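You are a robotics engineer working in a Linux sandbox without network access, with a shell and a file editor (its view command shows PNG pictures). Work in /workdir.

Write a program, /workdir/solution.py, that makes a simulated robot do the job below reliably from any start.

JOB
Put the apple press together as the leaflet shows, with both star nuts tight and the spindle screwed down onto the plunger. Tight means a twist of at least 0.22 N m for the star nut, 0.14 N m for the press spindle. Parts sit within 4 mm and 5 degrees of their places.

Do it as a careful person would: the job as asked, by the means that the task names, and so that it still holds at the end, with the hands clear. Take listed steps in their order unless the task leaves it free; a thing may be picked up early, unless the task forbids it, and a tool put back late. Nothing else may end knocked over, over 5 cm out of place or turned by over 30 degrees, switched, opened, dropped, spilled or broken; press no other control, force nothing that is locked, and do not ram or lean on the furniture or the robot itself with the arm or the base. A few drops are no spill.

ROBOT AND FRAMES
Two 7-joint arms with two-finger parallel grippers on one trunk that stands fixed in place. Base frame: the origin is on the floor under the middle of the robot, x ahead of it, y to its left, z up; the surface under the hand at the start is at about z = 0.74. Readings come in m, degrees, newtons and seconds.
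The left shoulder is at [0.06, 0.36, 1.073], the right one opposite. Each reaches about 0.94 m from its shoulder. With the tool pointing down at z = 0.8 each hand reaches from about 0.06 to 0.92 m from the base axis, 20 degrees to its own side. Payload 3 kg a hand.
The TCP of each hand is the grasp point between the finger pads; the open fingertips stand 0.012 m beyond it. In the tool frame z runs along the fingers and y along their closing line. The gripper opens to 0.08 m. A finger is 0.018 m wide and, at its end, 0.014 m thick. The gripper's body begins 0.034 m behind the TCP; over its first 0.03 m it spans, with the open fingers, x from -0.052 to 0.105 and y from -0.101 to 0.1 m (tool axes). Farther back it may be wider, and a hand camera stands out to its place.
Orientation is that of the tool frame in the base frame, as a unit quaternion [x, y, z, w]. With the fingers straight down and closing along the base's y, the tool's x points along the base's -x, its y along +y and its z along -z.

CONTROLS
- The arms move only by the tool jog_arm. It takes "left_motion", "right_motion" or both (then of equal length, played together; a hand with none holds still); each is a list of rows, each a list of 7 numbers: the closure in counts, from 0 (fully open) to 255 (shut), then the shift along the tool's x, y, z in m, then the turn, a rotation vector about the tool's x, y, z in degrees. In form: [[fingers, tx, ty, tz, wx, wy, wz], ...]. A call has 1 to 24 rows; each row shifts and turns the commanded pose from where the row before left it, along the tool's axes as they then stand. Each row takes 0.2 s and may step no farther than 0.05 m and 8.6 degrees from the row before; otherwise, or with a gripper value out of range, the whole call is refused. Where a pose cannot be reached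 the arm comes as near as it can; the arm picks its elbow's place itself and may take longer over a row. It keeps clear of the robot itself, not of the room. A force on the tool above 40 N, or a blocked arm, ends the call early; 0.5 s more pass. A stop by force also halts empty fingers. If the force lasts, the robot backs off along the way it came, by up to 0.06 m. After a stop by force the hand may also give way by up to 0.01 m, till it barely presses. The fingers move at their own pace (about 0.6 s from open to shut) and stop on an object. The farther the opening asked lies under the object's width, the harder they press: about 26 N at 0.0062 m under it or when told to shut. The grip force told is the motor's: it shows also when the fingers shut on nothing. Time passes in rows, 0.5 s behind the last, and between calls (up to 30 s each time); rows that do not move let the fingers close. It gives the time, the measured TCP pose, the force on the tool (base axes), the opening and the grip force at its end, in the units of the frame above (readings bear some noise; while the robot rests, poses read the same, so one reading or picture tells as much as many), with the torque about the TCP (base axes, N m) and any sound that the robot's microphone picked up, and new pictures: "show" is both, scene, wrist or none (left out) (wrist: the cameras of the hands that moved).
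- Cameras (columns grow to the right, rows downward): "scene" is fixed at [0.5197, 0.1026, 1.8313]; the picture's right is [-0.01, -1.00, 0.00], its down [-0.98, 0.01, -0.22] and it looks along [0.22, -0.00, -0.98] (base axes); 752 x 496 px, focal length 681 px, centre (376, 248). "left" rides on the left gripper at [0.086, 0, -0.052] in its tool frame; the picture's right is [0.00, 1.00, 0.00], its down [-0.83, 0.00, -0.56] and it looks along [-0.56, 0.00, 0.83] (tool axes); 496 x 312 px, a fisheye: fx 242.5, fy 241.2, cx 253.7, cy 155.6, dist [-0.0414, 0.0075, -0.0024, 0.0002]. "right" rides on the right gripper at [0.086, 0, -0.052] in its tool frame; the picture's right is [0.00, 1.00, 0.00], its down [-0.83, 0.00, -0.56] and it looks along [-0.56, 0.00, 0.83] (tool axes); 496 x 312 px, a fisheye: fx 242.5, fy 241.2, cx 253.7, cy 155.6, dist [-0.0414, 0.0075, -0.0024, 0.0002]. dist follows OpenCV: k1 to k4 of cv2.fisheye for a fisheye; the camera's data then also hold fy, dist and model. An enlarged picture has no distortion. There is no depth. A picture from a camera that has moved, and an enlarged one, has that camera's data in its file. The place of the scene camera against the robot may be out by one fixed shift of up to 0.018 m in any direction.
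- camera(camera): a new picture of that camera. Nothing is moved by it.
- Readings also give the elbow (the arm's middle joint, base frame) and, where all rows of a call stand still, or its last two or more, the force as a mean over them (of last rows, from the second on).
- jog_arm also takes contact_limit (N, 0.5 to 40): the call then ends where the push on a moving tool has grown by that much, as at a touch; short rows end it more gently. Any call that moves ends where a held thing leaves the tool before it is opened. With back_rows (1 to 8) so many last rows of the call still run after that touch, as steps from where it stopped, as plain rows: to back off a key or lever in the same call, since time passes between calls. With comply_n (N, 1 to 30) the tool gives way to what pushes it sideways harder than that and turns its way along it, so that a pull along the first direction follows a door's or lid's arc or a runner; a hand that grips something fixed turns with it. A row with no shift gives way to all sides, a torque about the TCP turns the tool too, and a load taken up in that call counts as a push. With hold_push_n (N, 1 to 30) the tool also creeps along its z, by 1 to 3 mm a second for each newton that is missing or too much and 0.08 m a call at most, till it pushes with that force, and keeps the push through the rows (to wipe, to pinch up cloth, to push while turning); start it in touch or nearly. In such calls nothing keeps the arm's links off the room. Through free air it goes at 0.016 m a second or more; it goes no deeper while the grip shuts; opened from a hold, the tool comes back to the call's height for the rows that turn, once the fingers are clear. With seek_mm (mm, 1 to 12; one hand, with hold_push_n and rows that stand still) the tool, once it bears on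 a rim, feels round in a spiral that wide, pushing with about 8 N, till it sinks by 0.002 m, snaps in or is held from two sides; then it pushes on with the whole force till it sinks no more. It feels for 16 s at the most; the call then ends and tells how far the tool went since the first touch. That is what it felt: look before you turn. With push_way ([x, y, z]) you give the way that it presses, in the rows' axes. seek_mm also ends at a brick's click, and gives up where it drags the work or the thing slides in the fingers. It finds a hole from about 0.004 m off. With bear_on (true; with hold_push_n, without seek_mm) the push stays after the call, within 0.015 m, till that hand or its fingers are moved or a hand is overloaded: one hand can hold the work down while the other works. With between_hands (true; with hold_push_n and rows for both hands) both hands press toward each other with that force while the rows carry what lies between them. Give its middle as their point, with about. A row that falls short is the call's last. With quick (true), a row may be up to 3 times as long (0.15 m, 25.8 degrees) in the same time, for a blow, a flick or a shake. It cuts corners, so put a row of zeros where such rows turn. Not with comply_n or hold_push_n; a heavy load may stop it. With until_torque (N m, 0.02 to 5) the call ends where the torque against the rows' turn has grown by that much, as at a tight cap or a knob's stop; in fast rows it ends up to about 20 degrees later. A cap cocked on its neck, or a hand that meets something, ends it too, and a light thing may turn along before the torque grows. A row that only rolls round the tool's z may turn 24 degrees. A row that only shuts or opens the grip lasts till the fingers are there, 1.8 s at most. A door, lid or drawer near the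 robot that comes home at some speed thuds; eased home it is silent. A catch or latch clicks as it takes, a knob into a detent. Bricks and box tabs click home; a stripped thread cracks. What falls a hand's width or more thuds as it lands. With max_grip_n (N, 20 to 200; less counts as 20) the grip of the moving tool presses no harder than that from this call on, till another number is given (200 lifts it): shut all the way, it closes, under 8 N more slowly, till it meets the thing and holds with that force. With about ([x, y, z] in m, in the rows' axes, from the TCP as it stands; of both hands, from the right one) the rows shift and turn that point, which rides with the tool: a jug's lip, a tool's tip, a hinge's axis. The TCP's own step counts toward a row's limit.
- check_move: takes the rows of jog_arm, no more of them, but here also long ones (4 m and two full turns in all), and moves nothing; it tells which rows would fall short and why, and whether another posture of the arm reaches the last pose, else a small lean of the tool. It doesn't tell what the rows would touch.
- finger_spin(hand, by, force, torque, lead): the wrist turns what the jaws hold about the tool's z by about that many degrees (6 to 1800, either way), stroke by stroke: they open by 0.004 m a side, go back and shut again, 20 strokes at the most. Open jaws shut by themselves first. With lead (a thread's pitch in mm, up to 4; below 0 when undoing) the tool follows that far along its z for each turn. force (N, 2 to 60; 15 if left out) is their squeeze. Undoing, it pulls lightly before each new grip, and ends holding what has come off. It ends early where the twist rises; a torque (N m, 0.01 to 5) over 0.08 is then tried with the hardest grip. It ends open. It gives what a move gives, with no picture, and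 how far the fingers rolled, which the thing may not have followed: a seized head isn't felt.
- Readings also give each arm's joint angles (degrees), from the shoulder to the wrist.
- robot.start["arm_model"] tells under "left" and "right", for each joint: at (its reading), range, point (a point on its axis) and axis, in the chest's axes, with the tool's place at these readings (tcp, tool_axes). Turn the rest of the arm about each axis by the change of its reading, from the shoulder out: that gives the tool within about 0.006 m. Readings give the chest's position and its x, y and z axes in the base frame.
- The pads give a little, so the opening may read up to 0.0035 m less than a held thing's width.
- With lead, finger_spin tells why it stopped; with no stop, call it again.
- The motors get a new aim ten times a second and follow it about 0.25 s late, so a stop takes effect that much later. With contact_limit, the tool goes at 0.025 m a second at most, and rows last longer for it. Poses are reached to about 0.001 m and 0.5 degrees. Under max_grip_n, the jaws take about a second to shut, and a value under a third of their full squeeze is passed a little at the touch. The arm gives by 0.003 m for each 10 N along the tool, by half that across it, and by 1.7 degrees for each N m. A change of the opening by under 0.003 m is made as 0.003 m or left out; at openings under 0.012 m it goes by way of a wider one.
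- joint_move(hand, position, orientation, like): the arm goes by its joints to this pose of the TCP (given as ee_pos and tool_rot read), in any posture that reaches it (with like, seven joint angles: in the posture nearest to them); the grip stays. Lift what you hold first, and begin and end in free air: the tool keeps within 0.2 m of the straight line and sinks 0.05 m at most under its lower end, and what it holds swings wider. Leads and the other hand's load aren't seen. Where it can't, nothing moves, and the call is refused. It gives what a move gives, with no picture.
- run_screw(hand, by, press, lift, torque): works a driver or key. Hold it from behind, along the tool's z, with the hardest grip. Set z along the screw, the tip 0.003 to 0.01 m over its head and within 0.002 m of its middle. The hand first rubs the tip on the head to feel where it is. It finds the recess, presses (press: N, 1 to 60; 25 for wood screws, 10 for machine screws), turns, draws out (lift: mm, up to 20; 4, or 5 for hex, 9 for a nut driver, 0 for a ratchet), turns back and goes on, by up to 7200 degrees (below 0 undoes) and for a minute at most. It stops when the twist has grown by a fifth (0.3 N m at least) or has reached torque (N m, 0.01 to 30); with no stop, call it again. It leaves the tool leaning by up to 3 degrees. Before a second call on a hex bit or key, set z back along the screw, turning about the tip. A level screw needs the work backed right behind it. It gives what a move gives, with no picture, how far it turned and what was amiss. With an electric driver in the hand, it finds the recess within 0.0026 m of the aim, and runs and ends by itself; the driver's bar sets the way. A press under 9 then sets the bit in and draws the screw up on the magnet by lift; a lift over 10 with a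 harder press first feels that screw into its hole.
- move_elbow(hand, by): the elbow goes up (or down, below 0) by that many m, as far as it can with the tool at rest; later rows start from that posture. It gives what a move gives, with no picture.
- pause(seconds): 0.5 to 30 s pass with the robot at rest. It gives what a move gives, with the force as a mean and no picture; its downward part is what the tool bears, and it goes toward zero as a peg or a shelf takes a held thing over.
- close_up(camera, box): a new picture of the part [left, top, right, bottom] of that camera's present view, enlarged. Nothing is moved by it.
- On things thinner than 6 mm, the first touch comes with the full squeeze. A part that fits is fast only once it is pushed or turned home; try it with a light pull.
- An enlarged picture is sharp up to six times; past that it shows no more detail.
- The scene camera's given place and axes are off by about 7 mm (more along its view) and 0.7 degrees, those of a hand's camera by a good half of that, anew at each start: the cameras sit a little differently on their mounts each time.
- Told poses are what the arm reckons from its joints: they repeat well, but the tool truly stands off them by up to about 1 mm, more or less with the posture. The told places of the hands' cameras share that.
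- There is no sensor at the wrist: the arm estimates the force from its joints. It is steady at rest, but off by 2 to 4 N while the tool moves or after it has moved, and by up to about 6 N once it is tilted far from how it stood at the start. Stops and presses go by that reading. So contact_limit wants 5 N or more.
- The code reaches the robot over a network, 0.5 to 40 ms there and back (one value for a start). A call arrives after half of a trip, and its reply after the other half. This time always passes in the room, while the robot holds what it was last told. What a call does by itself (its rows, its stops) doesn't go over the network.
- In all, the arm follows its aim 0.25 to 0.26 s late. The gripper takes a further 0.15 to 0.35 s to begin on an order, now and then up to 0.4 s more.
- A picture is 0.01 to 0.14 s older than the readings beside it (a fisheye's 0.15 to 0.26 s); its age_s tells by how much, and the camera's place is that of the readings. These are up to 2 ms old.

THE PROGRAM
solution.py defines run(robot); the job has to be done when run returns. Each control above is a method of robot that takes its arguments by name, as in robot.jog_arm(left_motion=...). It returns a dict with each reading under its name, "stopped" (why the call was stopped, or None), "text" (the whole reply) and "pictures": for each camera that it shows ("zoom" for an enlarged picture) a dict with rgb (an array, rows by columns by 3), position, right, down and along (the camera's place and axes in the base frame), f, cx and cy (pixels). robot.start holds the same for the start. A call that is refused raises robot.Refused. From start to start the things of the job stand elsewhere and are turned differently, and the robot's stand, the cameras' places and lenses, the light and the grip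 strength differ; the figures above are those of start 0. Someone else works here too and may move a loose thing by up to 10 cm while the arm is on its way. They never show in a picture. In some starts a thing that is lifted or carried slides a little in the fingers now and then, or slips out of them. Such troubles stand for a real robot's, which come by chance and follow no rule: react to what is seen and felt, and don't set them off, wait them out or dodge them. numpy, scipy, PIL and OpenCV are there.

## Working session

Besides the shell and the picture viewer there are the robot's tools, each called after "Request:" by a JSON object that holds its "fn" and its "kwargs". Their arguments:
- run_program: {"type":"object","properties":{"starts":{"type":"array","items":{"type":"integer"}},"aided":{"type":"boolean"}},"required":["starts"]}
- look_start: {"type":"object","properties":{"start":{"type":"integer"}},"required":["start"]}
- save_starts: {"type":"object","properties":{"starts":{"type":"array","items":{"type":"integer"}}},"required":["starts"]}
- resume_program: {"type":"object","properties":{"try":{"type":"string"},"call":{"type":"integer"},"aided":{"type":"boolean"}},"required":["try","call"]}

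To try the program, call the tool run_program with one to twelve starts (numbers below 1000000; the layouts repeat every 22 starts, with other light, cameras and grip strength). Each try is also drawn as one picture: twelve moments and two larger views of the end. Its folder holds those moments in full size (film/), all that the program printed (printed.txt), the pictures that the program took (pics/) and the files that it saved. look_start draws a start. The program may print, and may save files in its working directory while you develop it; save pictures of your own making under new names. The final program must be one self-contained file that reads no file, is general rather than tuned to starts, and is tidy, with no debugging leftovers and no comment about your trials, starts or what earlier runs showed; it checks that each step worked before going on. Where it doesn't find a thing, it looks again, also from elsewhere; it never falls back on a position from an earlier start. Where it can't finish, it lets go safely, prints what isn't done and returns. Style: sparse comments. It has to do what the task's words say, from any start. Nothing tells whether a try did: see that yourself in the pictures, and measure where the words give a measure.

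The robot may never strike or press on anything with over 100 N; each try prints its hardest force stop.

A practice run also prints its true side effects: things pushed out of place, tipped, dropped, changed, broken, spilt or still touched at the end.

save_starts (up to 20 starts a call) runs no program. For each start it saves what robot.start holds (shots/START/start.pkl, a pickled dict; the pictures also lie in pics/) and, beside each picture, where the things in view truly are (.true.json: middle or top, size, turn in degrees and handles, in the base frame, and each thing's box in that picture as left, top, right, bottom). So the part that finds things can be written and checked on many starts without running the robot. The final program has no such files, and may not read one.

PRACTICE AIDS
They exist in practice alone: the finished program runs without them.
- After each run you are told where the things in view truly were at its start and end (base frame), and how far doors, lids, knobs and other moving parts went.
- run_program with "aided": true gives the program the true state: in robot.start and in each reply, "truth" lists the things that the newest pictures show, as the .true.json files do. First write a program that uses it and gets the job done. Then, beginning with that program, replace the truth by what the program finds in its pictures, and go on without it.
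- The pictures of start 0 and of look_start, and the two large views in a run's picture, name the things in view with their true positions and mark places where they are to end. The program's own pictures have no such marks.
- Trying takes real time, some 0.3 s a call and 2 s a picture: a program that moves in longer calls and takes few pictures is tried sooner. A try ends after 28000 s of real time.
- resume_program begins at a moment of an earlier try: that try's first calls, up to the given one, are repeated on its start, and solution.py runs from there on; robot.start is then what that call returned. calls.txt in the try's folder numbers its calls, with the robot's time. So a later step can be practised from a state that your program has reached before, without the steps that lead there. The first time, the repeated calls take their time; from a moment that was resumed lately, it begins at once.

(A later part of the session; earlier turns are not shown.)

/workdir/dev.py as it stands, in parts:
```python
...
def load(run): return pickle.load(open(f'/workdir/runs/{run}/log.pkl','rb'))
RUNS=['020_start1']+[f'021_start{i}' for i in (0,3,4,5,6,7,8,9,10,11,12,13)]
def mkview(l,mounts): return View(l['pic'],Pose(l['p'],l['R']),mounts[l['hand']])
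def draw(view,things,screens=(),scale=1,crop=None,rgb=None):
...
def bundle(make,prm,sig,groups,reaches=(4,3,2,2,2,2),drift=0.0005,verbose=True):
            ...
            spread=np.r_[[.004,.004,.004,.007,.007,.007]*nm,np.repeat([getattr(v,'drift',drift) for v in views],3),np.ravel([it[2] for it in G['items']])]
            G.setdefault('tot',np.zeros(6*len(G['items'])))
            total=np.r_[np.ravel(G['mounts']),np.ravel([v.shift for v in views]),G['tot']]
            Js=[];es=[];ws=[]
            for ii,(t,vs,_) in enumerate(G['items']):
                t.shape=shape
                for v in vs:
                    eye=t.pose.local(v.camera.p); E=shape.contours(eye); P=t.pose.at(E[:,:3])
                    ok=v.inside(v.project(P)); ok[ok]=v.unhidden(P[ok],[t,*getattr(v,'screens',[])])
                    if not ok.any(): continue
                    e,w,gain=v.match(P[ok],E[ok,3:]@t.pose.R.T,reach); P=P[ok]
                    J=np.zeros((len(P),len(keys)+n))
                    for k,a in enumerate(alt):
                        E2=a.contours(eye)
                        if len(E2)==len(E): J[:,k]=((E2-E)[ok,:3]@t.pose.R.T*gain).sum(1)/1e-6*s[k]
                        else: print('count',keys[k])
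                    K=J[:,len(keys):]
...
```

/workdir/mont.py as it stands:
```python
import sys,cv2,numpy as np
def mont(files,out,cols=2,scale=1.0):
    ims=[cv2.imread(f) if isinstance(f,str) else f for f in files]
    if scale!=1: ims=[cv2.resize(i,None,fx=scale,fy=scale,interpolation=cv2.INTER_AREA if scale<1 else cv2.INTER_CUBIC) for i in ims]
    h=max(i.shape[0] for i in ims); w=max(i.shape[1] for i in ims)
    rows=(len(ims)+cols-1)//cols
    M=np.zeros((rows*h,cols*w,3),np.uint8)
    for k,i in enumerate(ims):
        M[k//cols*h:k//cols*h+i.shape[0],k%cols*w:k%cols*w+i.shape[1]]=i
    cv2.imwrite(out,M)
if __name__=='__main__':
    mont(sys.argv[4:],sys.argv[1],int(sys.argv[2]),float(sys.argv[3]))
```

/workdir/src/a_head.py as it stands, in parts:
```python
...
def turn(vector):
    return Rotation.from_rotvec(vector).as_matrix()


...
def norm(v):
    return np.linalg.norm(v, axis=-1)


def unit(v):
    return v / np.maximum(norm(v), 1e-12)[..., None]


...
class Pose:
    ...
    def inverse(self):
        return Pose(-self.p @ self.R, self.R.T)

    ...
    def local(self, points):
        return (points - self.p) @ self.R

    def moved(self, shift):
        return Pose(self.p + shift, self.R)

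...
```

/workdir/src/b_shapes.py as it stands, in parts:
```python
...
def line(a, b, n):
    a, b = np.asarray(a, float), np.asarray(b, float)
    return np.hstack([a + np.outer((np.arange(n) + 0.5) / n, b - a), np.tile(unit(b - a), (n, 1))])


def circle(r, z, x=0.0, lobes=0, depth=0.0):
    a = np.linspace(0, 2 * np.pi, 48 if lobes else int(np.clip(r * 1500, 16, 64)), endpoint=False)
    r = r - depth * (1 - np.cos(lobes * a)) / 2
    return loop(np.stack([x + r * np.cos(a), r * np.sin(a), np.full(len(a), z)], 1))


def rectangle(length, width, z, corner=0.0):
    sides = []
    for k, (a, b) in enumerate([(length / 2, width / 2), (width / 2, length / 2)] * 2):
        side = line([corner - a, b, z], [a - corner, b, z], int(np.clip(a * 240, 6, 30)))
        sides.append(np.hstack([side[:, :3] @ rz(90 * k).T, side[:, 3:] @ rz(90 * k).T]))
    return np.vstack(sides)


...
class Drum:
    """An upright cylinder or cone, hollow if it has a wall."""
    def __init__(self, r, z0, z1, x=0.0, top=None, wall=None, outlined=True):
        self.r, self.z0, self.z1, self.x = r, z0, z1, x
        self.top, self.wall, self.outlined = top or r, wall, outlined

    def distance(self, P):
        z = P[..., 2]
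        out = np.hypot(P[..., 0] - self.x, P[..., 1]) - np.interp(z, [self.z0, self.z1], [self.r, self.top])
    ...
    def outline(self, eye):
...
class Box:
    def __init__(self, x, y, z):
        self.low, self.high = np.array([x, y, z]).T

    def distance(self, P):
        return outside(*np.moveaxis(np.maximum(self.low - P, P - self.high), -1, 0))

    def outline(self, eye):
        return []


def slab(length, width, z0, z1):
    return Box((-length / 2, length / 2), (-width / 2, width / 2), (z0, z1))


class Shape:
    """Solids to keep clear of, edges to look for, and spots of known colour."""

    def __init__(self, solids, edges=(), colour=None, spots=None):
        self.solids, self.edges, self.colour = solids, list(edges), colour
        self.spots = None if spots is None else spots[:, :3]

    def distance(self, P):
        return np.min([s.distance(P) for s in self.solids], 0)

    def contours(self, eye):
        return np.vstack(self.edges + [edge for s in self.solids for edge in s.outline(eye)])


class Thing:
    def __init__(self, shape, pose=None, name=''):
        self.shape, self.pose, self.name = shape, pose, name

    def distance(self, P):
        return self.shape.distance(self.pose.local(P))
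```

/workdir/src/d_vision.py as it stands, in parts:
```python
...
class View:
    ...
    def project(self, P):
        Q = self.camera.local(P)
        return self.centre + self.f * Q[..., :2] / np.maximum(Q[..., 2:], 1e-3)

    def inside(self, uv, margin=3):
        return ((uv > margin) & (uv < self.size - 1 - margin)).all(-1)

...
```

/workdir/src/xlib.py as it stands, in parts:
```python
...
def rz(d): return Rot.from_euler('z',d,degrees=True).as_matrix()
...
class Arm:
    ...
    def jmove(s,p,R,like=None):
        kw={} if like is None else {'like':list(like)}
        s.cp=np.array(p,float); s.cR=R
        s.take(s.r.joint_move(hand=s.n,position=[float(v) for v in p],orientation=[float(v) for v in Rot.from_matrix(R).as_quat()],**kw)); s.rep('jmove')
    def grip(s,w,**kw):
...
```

View /workdir/v/a.png

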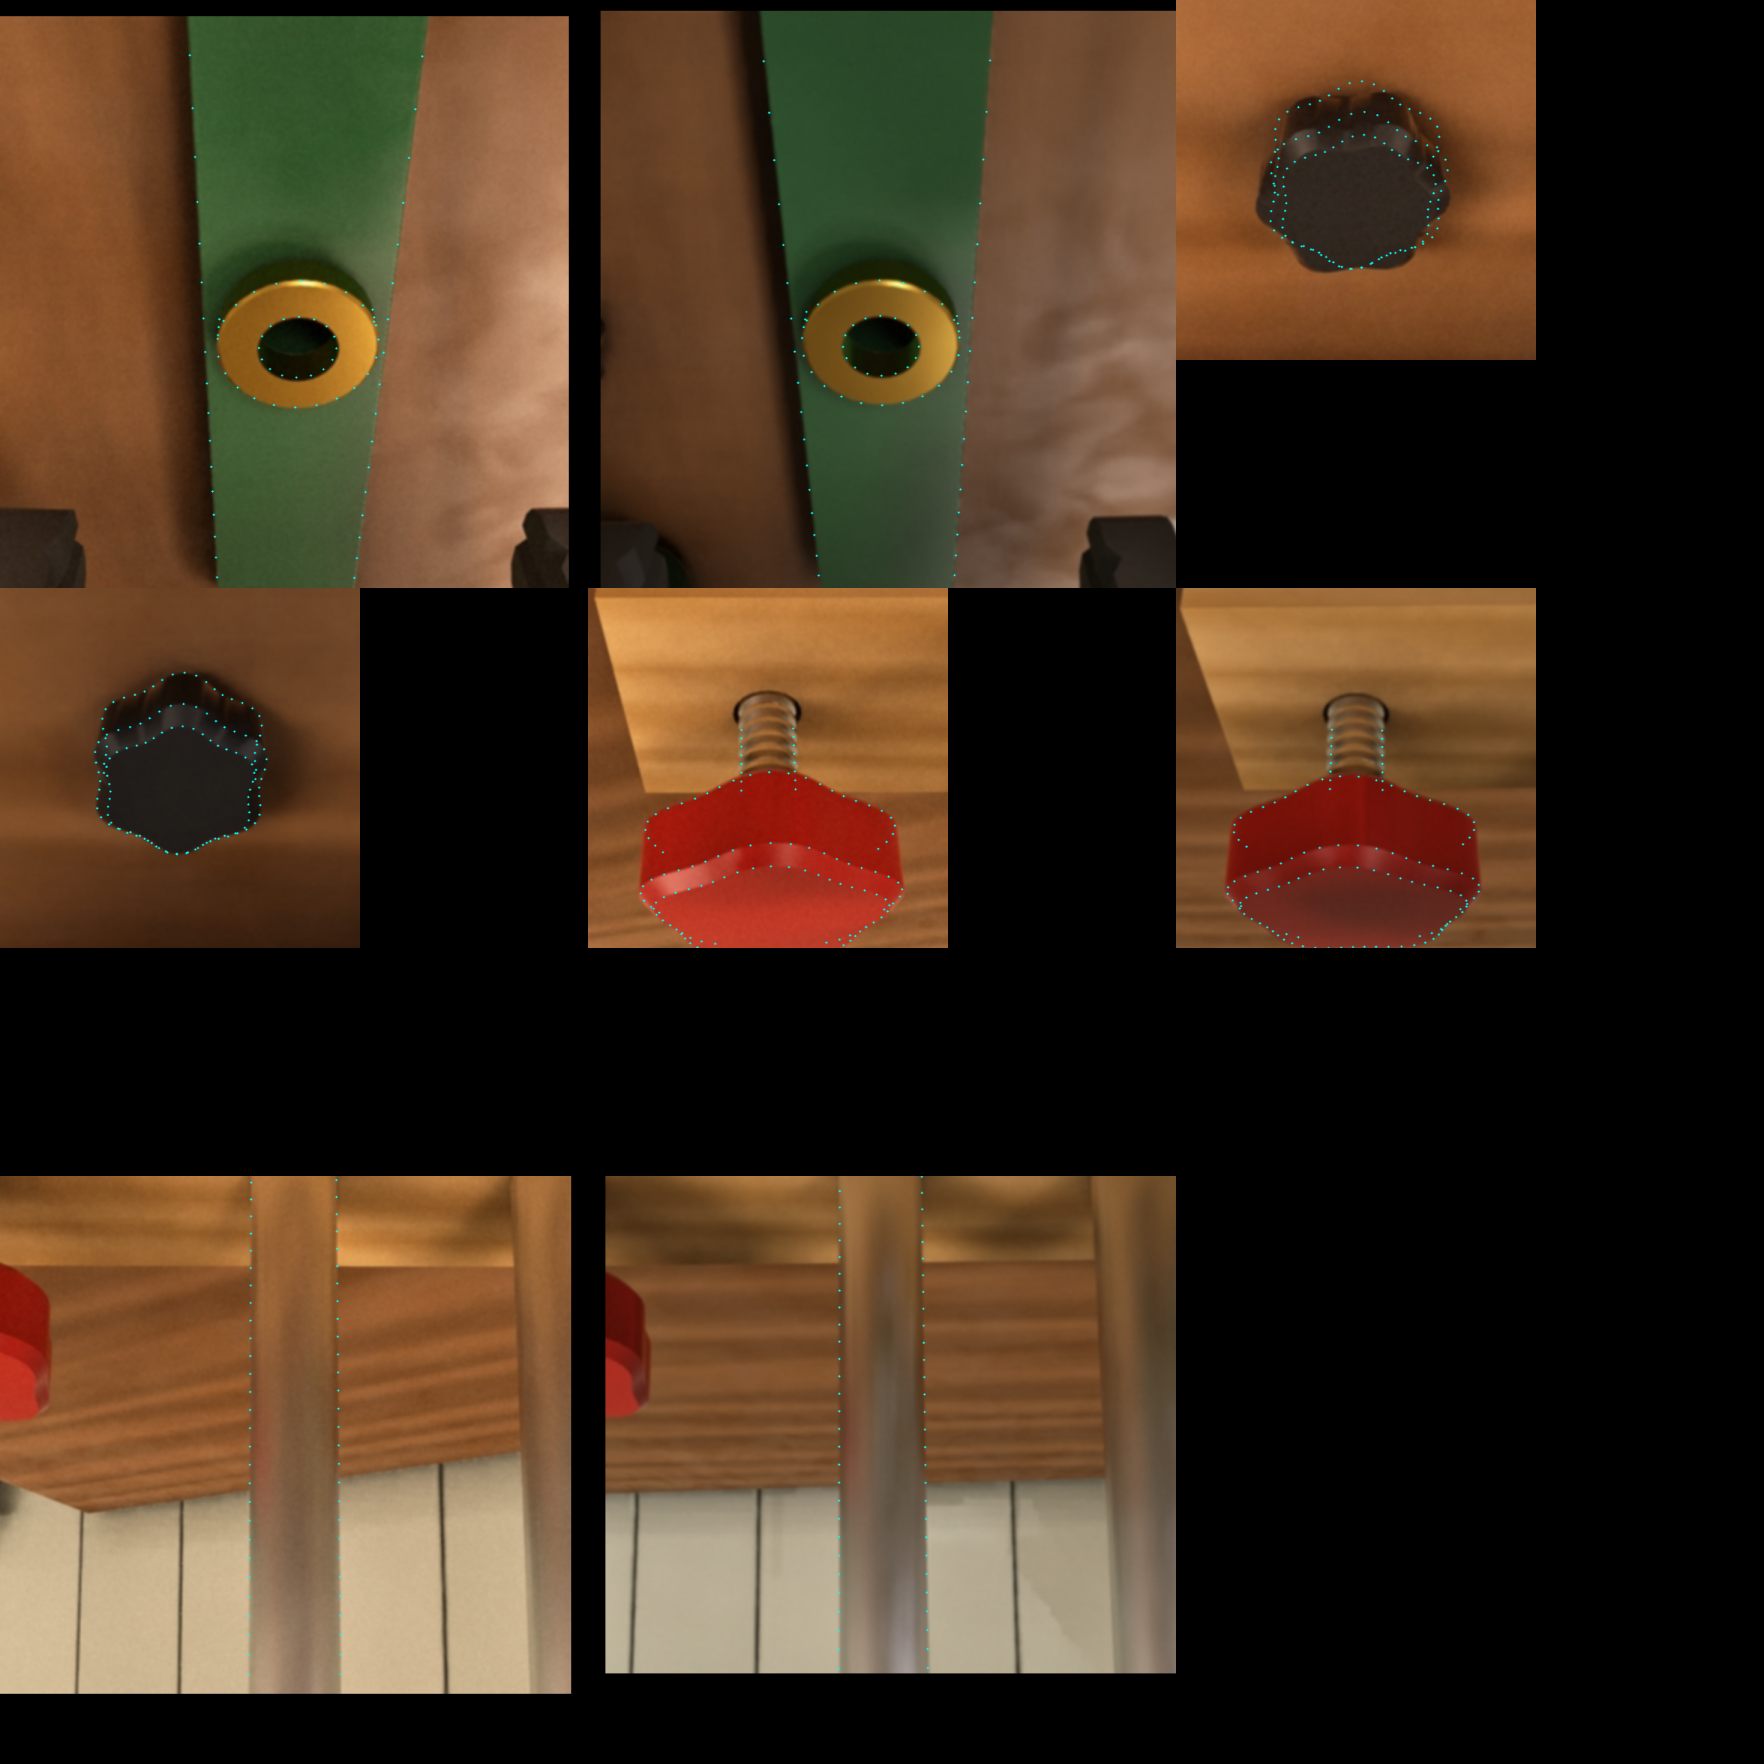

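```bash
cd /workdir; cat > t4.py <<'E'
from dev import *
from collections import defaultdict
M0=pickle.load(open('mounts2.pkl','rb')); D=defaultdict(list)
S={'juice dish':circle(0.055,0.004),'slatted cage':circle(0.05,0.085),'press plunger':circle(0.035,0.014),'cross beam':line([-.09,0.005,.022],[-.03,0.005,.022],10),'star nut':circle(0.008,0.022),'press spindle':circle(0.012,0.1),'spacer tube':circle(0.008,0.178),'peg block':line([-.1,-0.025,.045],[.04,-0.025,.045],20),'apple press base':circle(0.05,0.017)}
for run in RUNS:
  L=load(run)
  for l in L:
    if l['tag'] not in('surveyz','calz'): continue
    v=mkview(l,M0[run])
    T=[(t['name'],Pose(t['centre'][:2]+[0.74],rz(t['yaw'])).at(S[t['name']][:,:3])) for t in l['truth'] if t['name'] in S]
    T+=[('table',Pose([0.6,0.12,0.74]).at(circle(0.04,0)[:,:3])),('table',Pose([0.9,0.0,0.74]).at(circle(0.03,0)[:,:3])),('leaflet',Pose([0.945,0.29,0.75]).at(line([0,-.1,0],[0,.1,0],20)[:,:3]))]
    for n,P in T:
        uv=v.project(P)
        if v.inside(uv).all() and (uv[:,1]<340).all():
            c=np.median(v.rgb[uv[:,1].astype(int),uv[:,0].astype(int)],0)+5
            D[n,l['tag']].append([np.log(c[0]/c[1]),np.log(c[1]/c[2]),c.max()])
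for k in sorted(D):
    q=np.percentile(D[k],[0,5,50,95,100],0); print(k,len(D[k]),'RG',q[:,0].round(2),'GB',q[:,1].round(2),'V',q[:,2].round(0))
E
python3 t4.py; cat shots/0/pics/000_scene.true.json | head -c 2500; grep -il leaflet runs/*/*.txt shots/*/pics/*.json | head
```

```text
('apple press base', 'calz') 130 RG [-0.5  -0.46 -0.39 -0.28 -0.24] GB [0.38 0.43 0.51 0.57 0.59] V [ 55.  59.  74. 101. 109.]
('cross beam', 'calz') 16 RG [-0.51 -0.48 -0.36 -0.02 -0.  ] GB [0.17 0.19 0.48 0.55 0.56] V [ 60.  68.  86. 129. 144.]
('cross beam', 'surveyz') 13 RG [-0.55 -0.54 -0.48 -0.43 -0.42] GB [0.47 0.48 0.53 0.59 0.6 ] V [ 75.  76.  89. 109. 109.]
('juice dish', 'calz') 9 RG [0.06 0.06 0.09 0.16 0.18] GB [0.12 0.12 0.15 0.21 0.23] V [ 90.  94. 125. 166. 169.]
('juice dish', 'surveyz') 13 RG [0.07 0.07 0.13 0.15 0.15] GB [0.15 0.15 0.17 0.19 0.2 ] V [ 97.  97. 118. 157. 161.]
('leaflet', 'calz') 37 RG [0.05 0.07 0.27 0.41 0.46] GB [0.12 0.13 0.23 0.53 0.58] V [ 93.  94. 129. 239. 259.]
('leaflet', 'surveyz') 15 RG [0.08 0.11 0.35 0.43 0.46] GB [0.14 0.16 0.31 0.58 0.59] V [ 89.  96. 118. 183. 228.]
('peg block', 'calz') 5 RG [0.29 0.3  0.38 0.39 0.4 ] GB [0.53 0.54 0.61 0.65 0.66] V [126. 133. 164. 184. 185.]
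('peg block', 'surveyz') 7 RG [0.26 0.27 0.34 0.37 0.39] GB [0.52 0.53 0.58 0.65 0.67] V [153. 158. 186. 210. 214.]
('press plunger', 'calz') 46 RG [0.24 0.24 0.31 0.35 0.38] GB [0.46 0.5  0.54 0.59 0.62] V [138. 147. 178. 232. 256.]
('press plunger', 'surveyz') 13 RG [0.25 0.26 0.3  0.34 0.35] GB [0.51 0.52 0.56 0.59 0.59] V [163. 171. 204. 246. 255.]
('press spindle', 'surveyz') 13 RG [1.4  1.43 1.52 1.55 1.55] GB [0.26 0.29 0.34 0.41 0.41] V [147. 150. 173. 212. 223.]
('slatted cage', 'surveyz') 13 RG [0.22 0.23 0.27 0.32 0.33] GB [0.45 0.46 0.5  0.53 0.53] V [161. 168. 219. 244. 251.]
('spacer tube', 'calz') 4 RG [0.05 0.05 0.07 0.09 0.09] GB [0.11 0.11 0.12 0.17 0.17] V [152. 153. 159. 166. 167.]
('spacer tube', 'surveyz') 18 RG [0.05 0.08 0.11 0.14 0.2 ] GB [0.13 0.15 0.18 0.23 0.27] V [125. 132. 148. 176. 185.]
('star nut', 'calz') 88 RG [0.05 0.07 0.14 0.2  0.25] GB [0.03 0.08 0.14 0.21 0.23] V [23. 28. 39. 64. 71.]
('star nut', 'surveyz') 28 RG [0.06 0.07 0.13 0.19 0.22] GB [0.03 0.05 0.12 0.18 0.2 ] V [30. 30. 37. 50. 51.]
('table', 'calz') 208 RG [0.22 0.29 0.43 0.5  0.51] GB [0.18 0.29 0.55 0.65 0.67] V [ 87.  94. 121. 165. 198.]
('table', 'surveyz') 52 RG [0.34 0.37 0.44 0.49 0.51] GB [0.38 0.44 0.56 0.65 0.67] V [ 80.  82. 120. 168. 181.]
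{"time_s": 0.0, "things": [{"name": "juice dish", "centre": [0.668, 0.342, 0.755], "size": [0.16, 0.16, 0.031], "yaw": -94.0, "tilt": 0, "foot_top_z": [0.74, 0.771], "box": [158, 258, 261, 360]}, {"name": "slatted cage", "centre": [0.823, 0.479, 0.782], "size": [0.111, 0.111, 0.085], "yaw": -90.0, "tilt": 0, "foot_top_z": [0.74, 0.825], "box": [80, 169, 168, 250]}, {"name": "press plunger", "centre": [0.824, 0.348, 0.798], "size": [0.088, 0.088, 0.116], "yaw": -106.0, "tilt": 0, "foot_top_z": [0.74, 0.856], "handles": [[0.824, 0.348, 0.84]], "box": [185, 185, 240, 242]}, {"name": "spacer tube", "centre": [0.9, -0.151, 0.851], "size": [0.021, 0.021, 0.133], "yaw": -114.0, "tilt": 0, "foot_top_z": [0.785, 0.918], "box": [511, 122, 545, 166]}, {"name": "spacer tube", "centre": [0.873, -0.21, 0.851], "size": [0.021, 0.021, 0.133], "yaw": -114.0, "tilt": 0, "foot_top_z": [0.785, 0.918], "box": [549, 139, 587, 181]}, {"name": "cross beam", "centre": [0.616, -0.179, 0.755], "size": [0.244, 0.036, 0.03], "yaw": -102.0, "tilt": 0, "foot_top_z": [0.74, 0.77], "box": [463, 310, 622, 364]}, {"name": "star nut", "centre": [0.737, -0.125, 0.751], "size": [0.036, 0.036, 0.022], "yaw": -65.0, "tilt": 0, "foot_top_z": [0.74, 0.762], "box": [491, 251, 516, 274]}, {"name": "star nut", "centre": [0.706, -0.224, 0.751], "size": [0.036, 0.036, 0.022], "yaw": -56.0, "tilt": 0, "foot_top_z": [0.74, 0.762], "box": [553, 269, 579, 292]}, {"name": "press spindle", "centre": [0.839, -0.287, 0.792], "size": [0.053, 0.053, 0.096], "yaw": -114.0, "tilt": 0, "foot_top_z": [0.744, 0.84], "box": [595, 168, 632, 205]}, {"name": "peg block", "centre": [0.869, -0.219, 0.78], "size": [0.22, 0.07, 0.08], "yaw": -114.0, "tilt": 0, "foot_top_z": [0.74, 0.82], "box": [485, 134, 626, 230]}, {"name": "apple press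 base", "centre": [0.77, 0.11, 0.832], "size": [0.25, 0.16, 0.184], "yaw": -90.0, "tilt": 0, "foot_top_z": [0.74, 0.924], "box": [278, 196, 436, 295]}]}shots/24/pics/000_left.true.json
shots/24/pics/000_right.true.json
shots/24/pics/000_scene.true.json
```

```bash
cd /workdir; cat > src/d_vision.py <<'E'

# ---------------------------------------------------------------- vision

class View:
    """An enlarged wrist picture.

    mount corrects that hand's camera (shift and turn, tool axes) and shift the arm's reckoning of its place;
    views share these arrays where they share the error.
    """

    def __init__(self, picture, tool, width, mount, shift):
        self.tool, self.mount, self.shift = tool, mount, shift
        axes = np.array([picture['right'], picture['down'], picture['along']]).T
        self.told = tool.inverse() @ Pose(picture['position'], axes)
        self.fingers = Thing(finger_shape(width), tool)
        self.f, self.centre = picture['f'], np.array([picture['cx'], picture['cy']])
        self.rgb = cv2.GaussianBlur(picture['rgb'].astype(np.float32), (0, 0), 1.1)
        self.size = np.array(self.rgb.shape[1::-1])
        self.gradient = np.gradient(np.sqrt(self.rgb + 10), axis=(1, 0))
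        self.grain = np.median(norm(np.hypot(*self.gradient))) + 0.02
        self.maps = {}

    @property
    def camera(self):
        mounted = Pose(self.told.p + self.mount[:3], turn(self.mount[3:]) @ self.told.R)
        return (self.tool @ mounted).moved(self.shift)

    def project(self, P):
        Q = self.camera.local(P)
        return self.centre + self.f * Q[..., :2] / np.maximum(Q[..., 2:], 1e-3)

    def inside(self, uv):
        return ((uv > 3) & (uv < self.size - 4)).all(-1)

    def pixels(self, uv):
        return tuple(np.clip(np.rint(uv[..., k]), 0, self.size[k] - 1).astype(int) for k in (1, 0))

    def shows(self, P, things):
        eye = self.camera.p
        shown = self.inside(self.project(P))
        for thing in [self.fingers, *things]:
            shown[shown] = ~thing.hides(P[shown], eye)
        return shown

    def contours(self, thing, others=()):
        """The points of a thing's edges that this picture can show, in the thing's frame."""
        E = thing.shape.contours(thing.pose.local(self.camera.p))
        return E[self.shows(thing.pose.at(E[:, :3]), [thing, *others])]

    def normals(self, P, tangents):
        uv = self.project(P)
        return uv, unit(self.project(P + 1e-4 * tangents) - uv)[:, ::-1] * [-1, 1]

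    def edge(self, gx, gy, nx, ny):
        """The colour step across a normal, in units of the picture's grain; steps aslant count little."""
        across, along = ((gx * nx + gy * ny) ** 2).sum(-1), ((gy * nx - gx * ny) ** 2).sum(-1)
        return np.sqrt(across) * (across / (across + along + 1e-9)) ** 3 / self.grain

    def match(self, P, tangents, reach):
        """For each point: pixels to the likeliest edge, its strength, and pixels per metre of shift."""
        uv, normal = self.normals(P, tangents)
        offsets = np.arange(-reach - 1, reach + 2)
        at = uv[:, None] + offsets[:, None] * normal[:, None]
        beside = [(at + k * normal[:, None, ::-1] * [-1, 1]).astype(np.float32) for k in (-2, 0, 2)]
        gx, gy = (np.mean([cv2.remap(g, b, None, cv2.INTER_LINEAR) for b in beside], 0) for g in self.gradient)
        step = self.edge(gx, gy, *normal.T[..., None, None])
        before, here, after = step[:, :-2], step[:, 1:-1], step[:, 2:]
        peaks = saturate(here) * ((here >= before) & (here > after))
        best = np.arange(len(P)), (peaks * here ** 0.3 * np.exp(-(offsets[1:-1] / reach) ** 2)).argmax(1)
        fine = (after - before)[best] / np.maximum(2 * (2 * here - before - after)[best], 1e-9)
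        gain = np.stack([((self.project(P + 1e-5 * e) - uv) * normal).sum(1) for e in np.eye(3)], 1) / 1e-5
        return offsets[best[1] + 1] + np.clip(fine, -0.5, 0.5), peaks[best], gain

    def edges_near(self, radius):
        """For twelve directions, the strongest edge within radius pixels, less a share of the clutter."""
        if radius not in self.maps:
            disc = cv2.getStructuringElement(cv2.MORPH_ELLIPSE, (2 * radius + 1,) * 2)
            maps = np.array([cv2.dilate(saturate(self.edge(*self.gradient, np.cos(a), np.sin(a))), disc)
                             for a in np.arange(12) * np.pi / 12])
            self.maps[radius] = maps - 0.6 * maps.mean(0)
        return self.maps[radius]

    def coloured(self, colour):
        if colour not in self.maps:
            r, g, b = np.log(self.rgb + 5).transpose(2, 0, 1)
            self.maps[colour] = COLOURS[colour](r - g, g - b, np.exp(g - np.median(g)))
        return self.maps[colour]

    def tint(self, shape, P):
        """The share of the spots P (along the last but one axis) that have the shape's colour."""
        uv = self.project(P)
        shown = self.inside(uv)
        return (self.coloured(shape.colour)[self.pixels(uv)] & shown).sum(-1) / np.maximum(shown.sum(-1), len(shape.spots) / 3)


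def saturate(step):
    return step ** 2 / (step ** 2 + 6)


def fit(views, thing, slack, marks=(), screens=(), reaches=(8, 5, 3, 2), drift=0.0, mounts=False):
    """Move a thing till its edges lie on those in the views; returns how well they do (0 to 1).

    slack holds the expected errors of its pose (three shifts, three turns). The arms' reckoning may drift
    against the marks, which are things of known pose. With mounts, the cameras' corrections are found too.
    """
    pose_change = np.zeros(6)
    unknowns = [(pose_change, slack)] + [(v.shift, [drift] * 3) for v in views if drift]
    unknowns += [(v.mount, [0.004] * 3 + [0.007] * 3) for v in views if mounts]
    unknowns = list({id(u[0]): u for u in unknowns}.values())
    starts = dict(zip([id(u[0]) for u in unknowns], np.cumsum([0] + [len(u[0]) for u in unknowns])))
    spread = np.concatenate([u[1] for u in unknowns]) + 1e-9
    seen, quality = {}, 0.0
    for reach in np.repeat(reaches, 2):
        rows, errors, weights, own = [], [], [], []
        for view in views:
            for body in [thing, *marks] + [view.fingers] * mounts:
                key = view, body, reach > 3
                if key not in seen:
                    seen[key] = view.contours(body, [t for t in (thing, *marks, *screens) if t is not body])
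                if not len(seen[key]):
                    continue
                P = body.pose.at(seen[key][:, :3]) + view.shift * (body is view.fingers)
                error, weight, gain = view.match(P, seen[key][:, 3:] @ body.pose.R.T, reach)
                J = np.zeros((len(P), len(spread)))
                if body is thing:
                    J[:, :6] = np.hstack([gain, np.cross(P - body.pose.p, gain)])
                    own.append(weight * (abs(error) < 1.8))
                if drift and body is not view.fingers:
                    J[:, starts[id(view.shift)] + np.arange(3)] = -gain
                if mounts:
                    lever = np.cross(P - view.camera.p, gain)
                    J[:, starts[id(view.mount)] + np.arange(6)] = -np.hstack([gain @ view.tool.R, lever @ view.tool.R])
                rows.append(J * spread)
                errors.append(error)
                weights.append(weight)
        if sum(map(len, own)) < 12:
            return 0.0
        quality = np.concatenate(own).mean()
        J, error, weight = np.vstack(rows), np.concatenate(errors), np.concatenate(weights)
        sofar = np.concatenate([u[0] for u in unknowns]) / spread
        step = np.zeros(len(spread))
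        for _ in range(5):
            w = 0.3 * weight / (1 + ((error - J @ step) / (0.6 * reach)) ** 2) ** 2
            step = np.linalg.solve(J.T * w @ J + np.eye(len(step)), J.T @ (w * error) - sofar)
        step *= spread
        thing.pose = Pose(thing.pose.p + step[:3], turn(step[3:6]) @ thing.pose.R)
        for values, _ in unknowns:
            values += step[starts[id(values)]:][:len(values)]
    return quality


def scan(views, shape, seeds, shifts, tolerance, screens=()):
    """For each seed pose, the shift that suits the views best; as (score, pose), best first."""
    found = []
    for seed in seeds:
        tints = [v.tint(shape, seed.at(shape.spots) + shifts[:, None]) for v in views] if shape.colour else [1]
        tint = np.max(tints, 0) * np.ones(len(shifts))
        kept = np.flatnonzero(tint > 0.4)
        if not len(kept):
            continue
        middle = shifts[kept].mean(0)
        total, count = 0.0, 0
        for view in views:
            E = view.contours(Thing(shape, seed.moved(middle)), screens)
            E = E[::len(E) // 90 + 1]
            if len(E) < 12:
                continue
            P = seed.at(E[:, :3])
            normal = view.normals(P + middle, E[:, 3:] @ seed.R.T)[1]
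            direction = np.rint(np.arctan2(normal[:, 1], normal[:, 0]) * 12 / np.pi).astype(int) % 12
            radius = tolerance * view.f / norm(P.mean(0) + middle - view.camera.p)
            maps = view.edges_near(min(RADII, key=lambda r: abs(r - radius)))
            uv = view.project(P + shifts[kept, None])
            total = total + (maps[(direction, *view.pixels(uv))] * view.inside(uv)).sum(1)
            count += len(E)
        if count:
            score = total / (count + 10) + 0.2 * tint[kept]
            found.append((score.max(), seed.moved(shifts[kept[score.argmax()]])))
    return sorted(found, key=lambda item: -item[0])


def rate(views, thing, slack, screens=(), **options):
    """Fit a thing and tell how sure that is, from its edges and its colour."""
    quality = fit(views, thing, slack, screens=screens, **options)
    if thing.shape.colour:
        tint = max(v.tint(thing.shape, thing.pose.at(thing.shape.spots)) for v in views)
        quality *= min(1.0, 0.3 + tint)
    return quality


def recognise(views, shape, seeds, shifts, tolerance, slack, screens=(), tries=5):
    """The best fitting pose around the seeds, as (quality, pose)."""
    rated = [(0.0, None)]
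    for _, pose in scan(views, shape, seeds, shifts, tolerance, screens)[:tries]:
        thing = Thing(shape, pose)
        rated.append((rate(views, thing, slack, screens), thing.pose))
    return max(rated, key=lambda item: item[0])


def grid(*axes):
    return np.array(list(itertools.product(*axes)), float)


def square(half, step):
    span = np.arange(-half, half + step / 2, step)
    return grid(span, span, [0])

E
python3 - <<'E'
import re
s=open('/workdir/src/b_shapes.py').read()
s=s[:s.index('class Shape:')]+'''class Shape:
    """Solids to keep clear of, edges to look for, and spots inside that show in a known colour."""

    def __init__(self, solids, edges=(), colour=None, spots=None):
        self.solids, self.edges, self.colour = solids, list(edges), colour
        self.spots = None if spots is None else spots[::len(spots) // 16 + 1, :3]
        corners = np.vstack([s.bounds for s in solids])
        self.hull = Box(*np.array([corners.min(0), corners.max(0)]).T)

    def distance(self, P):
        return np.min([s.distance(P) for s in self.solids], 0)

    def contours(self, eye):
        return np.vstack(self.edges + [edge for s in self.solids for edge in s.outline(eye)])


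class Thing:
    def __init__(self, shape, pose=None):
        self.shape, self.pose = shape, pose

    def clearance(self, P, limit=0.03):
        P = self.pose.local(P)
        low, high = self.shape.hull.bounds
        return self.shape.distance(P[((P > low - limit) & (P < high + limit)).all(-1)]).min(initial=limit)

    def hides(self, P, eye):
        P, eye = self.pose.local(P), self.pose.local(eye)
        steps = np.r_[0.0015, 0.003, np.arange(0.005, 0.3, 0.004)]
        path = P[:, None] + unit(eye - P)[:, None] * np.minimum(steps, norm(eye - P)[:, None] - 0.02)[..., None]
        low, high = self.shape.hull.bounds
        blocked = ((path > low) & (path < high)).all(-1)
        blocked[blocked] = self.shape.distance(path[blocked]) < -0.0004
        return blocked.any(1)

'''
s=s.replace("""        self.top, self.wall, self.outlined = top or r, wall, outlined
""","""        self.top, self.wall, self.outlined = top or r, wall, outlined
        widest = max(r, self.top)
        self.bounds = np.array([[x - widest, -widest, z0], [x + widest, widest, z1]])
""")
s=s.replace("""        self.low, self.high = np.array([x, y, z]).T
""","""        self.bounds = np.sort([x, y, z]).T
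""").replace("np.maximum(self.low - P, P - self.high)","np.maximum(self.bounds[0] - P, P - self.bounds[1])")
open('/workdir/src/b_shapes.py','w').write(s)
E
cat > src/c_parts.py <<'E'

# Tests on log(red / green), log(green / blue) and brightness against the picture's median.
COLOURS = {
    'green': lambda rg, gb, v: (rg < 0.0) & (gb > 0.1),
    'red': lambda rg, gb, v: rg > 0.8,
    'black': lambda rg, gb, v: (v < 0.8) & (abs(rg - 0.1) < 0.2) & (gb < 0.33),
    'steel': lambda rg, gb, v: (v > 0.5) & (abs(rg - 0.1) < 0.15) & (gb < 0.33),
    'wood': lambda rg, gb, v: (gb - rg > 0.13) & (rg > 0.1) & (gb > 0.3),
    'paper': lambda rg, gb, v: (v > 1.2) & (abs(rg - 0.1) < 0.15) & (gb < 0.33),
}
RADII = (2, 3, 5, 8, 12)

ROD_X, ROD_TOP, PLATE = 0.1025, 0.184, 0.017
PEG_X, SOCKET_X, BLOCK_TOP = (-0.075, -0.010), 0.075, 0.045
ENDS = (-ROD_X, ROD_X)

BASE = Shape(
    [slab(0.249, 0.159, 0, 0.0156)] + [Drum(0.00425, PLATE, 0.168, x) for x in ENDS]
    + [Drum(0.00495, 0.168, 0.183, x) for x in ENDS],
    [rectangle(0.249, 0.159, 0.0156, 0.02)] + [circle(0.0039, ROD_TOP, x) for x in ENDS]
    + [circle(0.00495, 0.168, x) for x in ENDS],
    'green', rectangle(0.22, 0.13, 0.01))
BLOCK = Shape(
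    [slab(0.22, 0.07, 0, BLOCK_TOP)] + [Drum(0.005, BLOCK_TOP, 0.08, x, outlined=False) for x in PEG_X],
    [rectangle(0.22, 0.07, BLOCK_TOP), rectangle(0.22, 0.07, 0)],
    'wood', rectangle(0.19, 0.04, 0.035))
LEAFLET = Shape([slab(0.42, 0.28, -0.004, 0)], [rectangle(0.42, 0.28, 0)], 'paper', rectangle(0.4, 0.26, 0))
DISH = Shape(
    [Drum(0.0695, 0, 0.03, top=0.08, wall=0.0025, outlined=False), Drum(0.069, 0, 0.0035, outlined=False),
     Drum(0.0445, 0.004, 0.0087, top=0.0415, outlined=False)],
    [circle(0.0799, 0.0301), circle(0.0683, 0.0041), circle(0.0418, 0.0091), circle(0.0449, 0.0041)],
    'steel', circle(0.055, 0.002))
CAGE = Shape(
    [Drum(0.0546, 0, 0.084, wall=0.008)],
    [circle(0.0546, 0.0841), circle(0.0465, 0.0841), circle(0.0465, 0), circle(0.0557, 0.0718), circle(0.0557, 0.0222)],
    'wood', circle(0.05, 0.08))
PLUNGER = Shape(
    [Drum(0.044, 0, 0.013), Drum(0.0171, 0.014, 0.113)],
    [circle(0.044, 0.013), circle(0.044, 0.0005), circle(0.016, 0.1145), circle(0.0171, 0.014), circle(0.0171, 0.113)],
    'wood', circle(0.034, 0.008))
TUBE = Shape(
    [Drum(0.0104, 0, 0.133, wall=0.0045)],
    [circle(r, z) for r in (0.0104, 0.0058) for z in (0, 0.133)])
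BEAM = Shape(
    [slab(0.244, 0.036, 0, 0.022), Drum(0.0148, 0.022, 0.0297)],
    [rectangle(0.244, 0.036, 0.0217), rectangle(0.244, 0.036, 0), circle(0.0148, 0.03), circle(0.0071, 0.03)]
    + [circle(0.0056, z, x) for x in ENDS for z in (0, 0.022)]
    + [line([x, y, 0], [x, y, 0.022], 5) for x in (-0.122, 0.122) for y in (-0.018, 0.018)],
    'green', np.vstack([line([0.025 * s, 0, 0.011], [0.09 * s, 0, 0.011], 7) for s in (-1, 1)]))
NUT = Shape(
    [Drum(0.0162, 0.006, 0.0215, outlined=False), Drum(0.01, 0, 0.006)],
    [circle(0.0185, z, 0, 6, 0.0025) for z in (0.0062, 0.019)] + [circle(0.0157, 0.0222, 0, 6, 0.0021), circle(0.01, 0)],
    'black', circle(0.009, 0.014))
SPINDLE = Shape(
    [Drum(0.0245, 0.078, 0.0955, outlined=False), Drum(0.0063, 0.012, 0.075), Drum(0.005, 0, 0.012)],
    [circle(0.0277, z, 0, 5, 0.0037) for z in (0.0779, 0.0928)] + [circle(0.0249, 0.096, 0, 5, 0.0034), circle(0.005, 0)],
    'red', circle(0.015, 0.087))


def finger_shape(width):
    solids, edges = [], []
    for s in (-1, 1):
        def y(out):
            return s * (width / 2 + out)
        solids += [Box((-0.0087, 0.0087), (y(0), y(0.014)), (-0.005, 0.0096)),
                   Box((-0.01, 0.01), (y(0.0105), y(0.028)), (-0.034, -0.0075))]
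        edges += [line([0.00875, y(0.002), 0.0097], [0.00875, y(0.009), 0.0097], 8),
                  line([0.00875, y(0.0088), -0.004], [0.00875, y(0.0087), 0.008], 12),
                  line([-0.00875, y(0.0015), -0.005], [-0.00875, y(0.0085), -0.005], 8)]
    return Shape(solids, edges)

E
python3 - <<'E'
s=open('/workdir/dev.py').read()
s=s.replace("def mkview(l,mounts): return View(l['pic'],Pose(l['p'],l['R']),mounts[l['hand']])","def mkview(l,mounts): return View(l['pic'],Pose(l['p'],l['R']),l['w'],mounts[l['hand']],np.zeros(3))")
s=s.replace("v.unhidden(P[ok],[t,*getattr(v,'screens',[])])","v.shows(P[ok],[t,*getattr(v,'screens',[])])")
open('/workdir/dev.py','w').write(s)
E
cat > t5.py <<'E'
from dev import *
import sys
M0=pickle.load(open('mounts2.pkl','rb'))
tiles=grid(np.arange(0.55,1.0,0.1),np.arange(-0.45,0.75,0.1),[TABLE])
C={'apple press base':(BASE,np.arange(0,180,6),0),'peg block':(BLOCK,np.arange(0,180,6),0),'juice dish':(DISH,[0],0),'slatted cage':(CAGE,[0],0),'press plunger':(PLUNGER,[0],0),'cross beam':(BEAM,np.arange(0,180,5),0),'star nut':(NUT,[0,20,40],0),'press spindle':(SPINDLE,[0,18,36,54],0.004)}
for name,(shape,yaws,dz) in C.items():
  out=[];t0=time.time()
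  for run in RUNS:
    L=load(run); M=M0[run]
    if 'base' in name: M={'left':np.zeros(6),'right':np.zeros(6)}
    ls=[l for l in L if l['tag']=='surveyz']; V=[mkview(l,M) for l in ls]
    T=[t for l in ls for t in l['truth'] if t['name']==name] or [t for l in L for t in l['truth'] if t['name']==name]
    seeds=[Pose(p+[0,0,dz],rz(y)) for p in tiles for y in yaws]
    F=scan(V,shape,seeds,square(0.05,0.004),0.003)
    r=[]
    for sc,pose in F[:8]:
        th=Thing(shape,pose); q=rate(V,th,[.005,.005,.0005,.002,.002,.1]); e=min(norm(th.pose.p[:2]-t['centre'][:2]) for t in T)
        r.append((q,e,sc))
    good=[x for x in r if x[1]<0.008]; bad=[x for x in r if x[1]>=0.008]
    g=max(good,default=(0,0,0)); b=max(bad,default=(0,0,0))
    out.append(f'{g[0]:.2f}/{b[0]:.2f} e{g[1]*1000:.1f} s{g[2]:.2f}/{max([x[2] for x in bad],default=0):.2f}')
  print(name,'%.1fs'%((time.time()-t0)/13),' | '.join(out))
E
python3 t5.py
```

```text
apple press base 6.0s 0.50/0.25 e7.9 s0.55/0.43 | 0.54/0.55 e7.9 s0.44/0.62 | 0.43/0.26 e6.5 s0.48/0.41 | 0.69/0.58 e7.9 s0.56/0.46 | 0.66/0.34 e4.3 s0.57/0.45 | 0.55/0.31 e4.0 s0.46/0.48 | 0.60/0.00 e7.7 s0.40/0.00 | 0.46/0.43 e3.4 s0.61/0.44 | 0.56/0.33 e5.0 s0.65/0.45 | 0.43/0.28 e3.1 s0.50/0.43 | 0.57/0.39 e4.4 s0.48/0.51 | 0.50/0.19 e5.1 s0.60/0.48 | 0.61/0.34 e3.5 s0.47/0.47
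peg block 6.8s 0.56/0.33 e2.1 s0.55/0.50 | 0.69/0.37 e1.1 s0.57/0.53 | 0.63/0.39 e1.3 s0.57/0.54 | 0.68/0.47 e0.3 s0.54/0.54 | 0.58/0.51 e1.3 s0.54/0.54 | 0.55/0.41 e1.3 s0.56/0.50 | 0.58/0.41 e0.9 s0.54/0.53 | 0.59/0.43 e0.6 s0.54/0.57 | 0.61/0.46 e1.2 s0.63/0.59 | 0.62/0.41 e2.3 s0.59/0.54 | 0.58/0.46 e1.6 s0.52/0.54 | 0.57/0.31 e0.2 s0.61/0.50 | 0.68/0.50 e1.7 s0.64/0.57
juice dish 0.6s 0.70/0.34 e1.6 s0.72/0.51 | 0.59/0.29 e0.8 s0.68/0.46 | 0.52/0.27 e2.0 s0.66/0.48 | 0.61/0.31 e0.9 s0.69/0.47 | 0.52/0.29 e0.8 s0.64/0.46 | 0.58/0.28 e1.2 s0.67/0.45 | 0.52/0.24 e1.1 s0.64/0.46 | 0.63/0.32 e1.5 s0.70/0.47 | 0.60/0.35 e1.7 s0.68/0.50 | 0.70/0.31 e1.5 s0.72/0.49 | 0.63/0.29 e1.2 s0.70/0.46 | 0.76/0.33 e1.2 s0.75/0.48 | 0.69/0.34 e0.9 s0.72/0.47
slatted cage 0.8s 0.72/0.25 e1.8 s0.62/0.43 | 0.74/0.32 e1.6 s0.44/0.44 | 0.67/0.20 e2.2 s0.65/0.40 | 0.81/0.32 e2.3 s0.46/0.48 | 0.74/0.25 e1.6 s0.46/0.47 | 0.69/0.29 e2.1 s0.56/0.40 | 0.74/0.34 e1.0 s0.64/0.42 | 0.72/0.35 e2.1 s0.62/0.39 | 0.76/0.33 e2.4 s0.50/0.42 | 0.75/0.42 e1.5 s0.62/0.45 | 0.76/0.50 e0.9 s0.64/0.48 | 0.73/0.34 e1.3 s0.62/0.40 | 0.78/0.30 e1.2 s0.59/0.46
press plunger 0.7s 0.69/0.41 e0.8 s0.68/0.47 | 0.66/0.47 e1.8 s0.63/0.55 | 0.70/0.36 e2.0 s0.56/0.51 | 0.68/0.49 e1.8 s0.69/0.49 | 0.58/0.42 e1.5 s0.68/0.51 | 0.69/0.46 e0.3 s0.51/0.53 | 0.59/0.32 e1.6 s0.56/0.47 | 0.66/0.38 e3.0 s0.56/0.48 | 0.68/0.40 e1.8 s0.52/0.48 | 0.68/0.42 e0.9 s0.70/0.49 | 0.67/0.37 e1.0 s0.53/0.48 | 0.71/0.52 e2.5 s0.70/0.56 | 0.74/0.40 e0.9 s0.70/0.49
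cross beam 6.4s 0.72/0.29 e1.9 s0.61/0.42 | 0.83/0.41 e1.2 s0.46/0.44 | 0.80/0.31 e1.0 s0.64/0.47 | 0.84/0.47 e1.0 s0.54/0.46 | 0.81/0.00 e0.3 s0.60/0.00 | 0.76/0.18 e0.2 s0.52/0.42 | 0.78/0.18 e0.9 s0.41/0.42 | 0.79/0.00 e0.9 s0.55/0.00 | 0.79/0.29 e1.0 s0.47/0.42 | 0.80/0.22 e1.4 s0.45/0.43 | 0.80/0.39 e0.5 s0.45/0.45 | 0.79/0.27 e0.3 s0.47/0.47 | 0.80/0.33 e1.0 s0.67/0.52
star nut 0.6s 0.57/0.21 e0.8 s0.67/0.49 | 0.61/0.00 e1.5 s0.69/0.00 | 0.54/0.00 e1.6 s0.64/0.00 | 0.63/0.00 e1.6 s0.68/0.00 | 0.60/0.00 e0.4 s0.66/0.00 | 0.62/0.22 e1.1 s0.66/0.48 | 0.63/0.00 e1.3 s0.71/0.00 | 0.54/0.00 e0.6 s0.63/0.00 | 0.67/0.23 e1.8 s0.71/0.39 | 0.56/0.00 e1.3 s0.64/0.00 | 0.58/0.23 e0.6 s0.70/0.41 | 0.59/0.00 e0.8 s0.66/0.00 | 0.64/0.26 e0.9 s0.68/0.44
press spindle 0.6s 0.48/0.00 e1.6 s0.52/0.00 | 0.52/0.00 e2.0 s0.55/0.00 | 0.54/0.00 e0.9 s0.57/0.00 | 0.49/0.00 e1.7 s0.55/0.00 | 0.53/0.25 e1.3 s0.33/0.33 | 0.50/0.00 e1.1 s0.53/0.00 | 0.53/0.00 e1.1 s0.57/0.00 | 0.49/0.00 e1.6 s0.50/0.00 | 0.52/0.11 e2.4 s0.53/0.21 | 0.52/0.00 e2.5 s0.55/0.00 | 0.51/0.00 e1.1 s0.53/0.00 | 0.52/0.00 e0.7 s0.56/0.00 | 0.49/0.00 e2.8 s0.56/0.00
```

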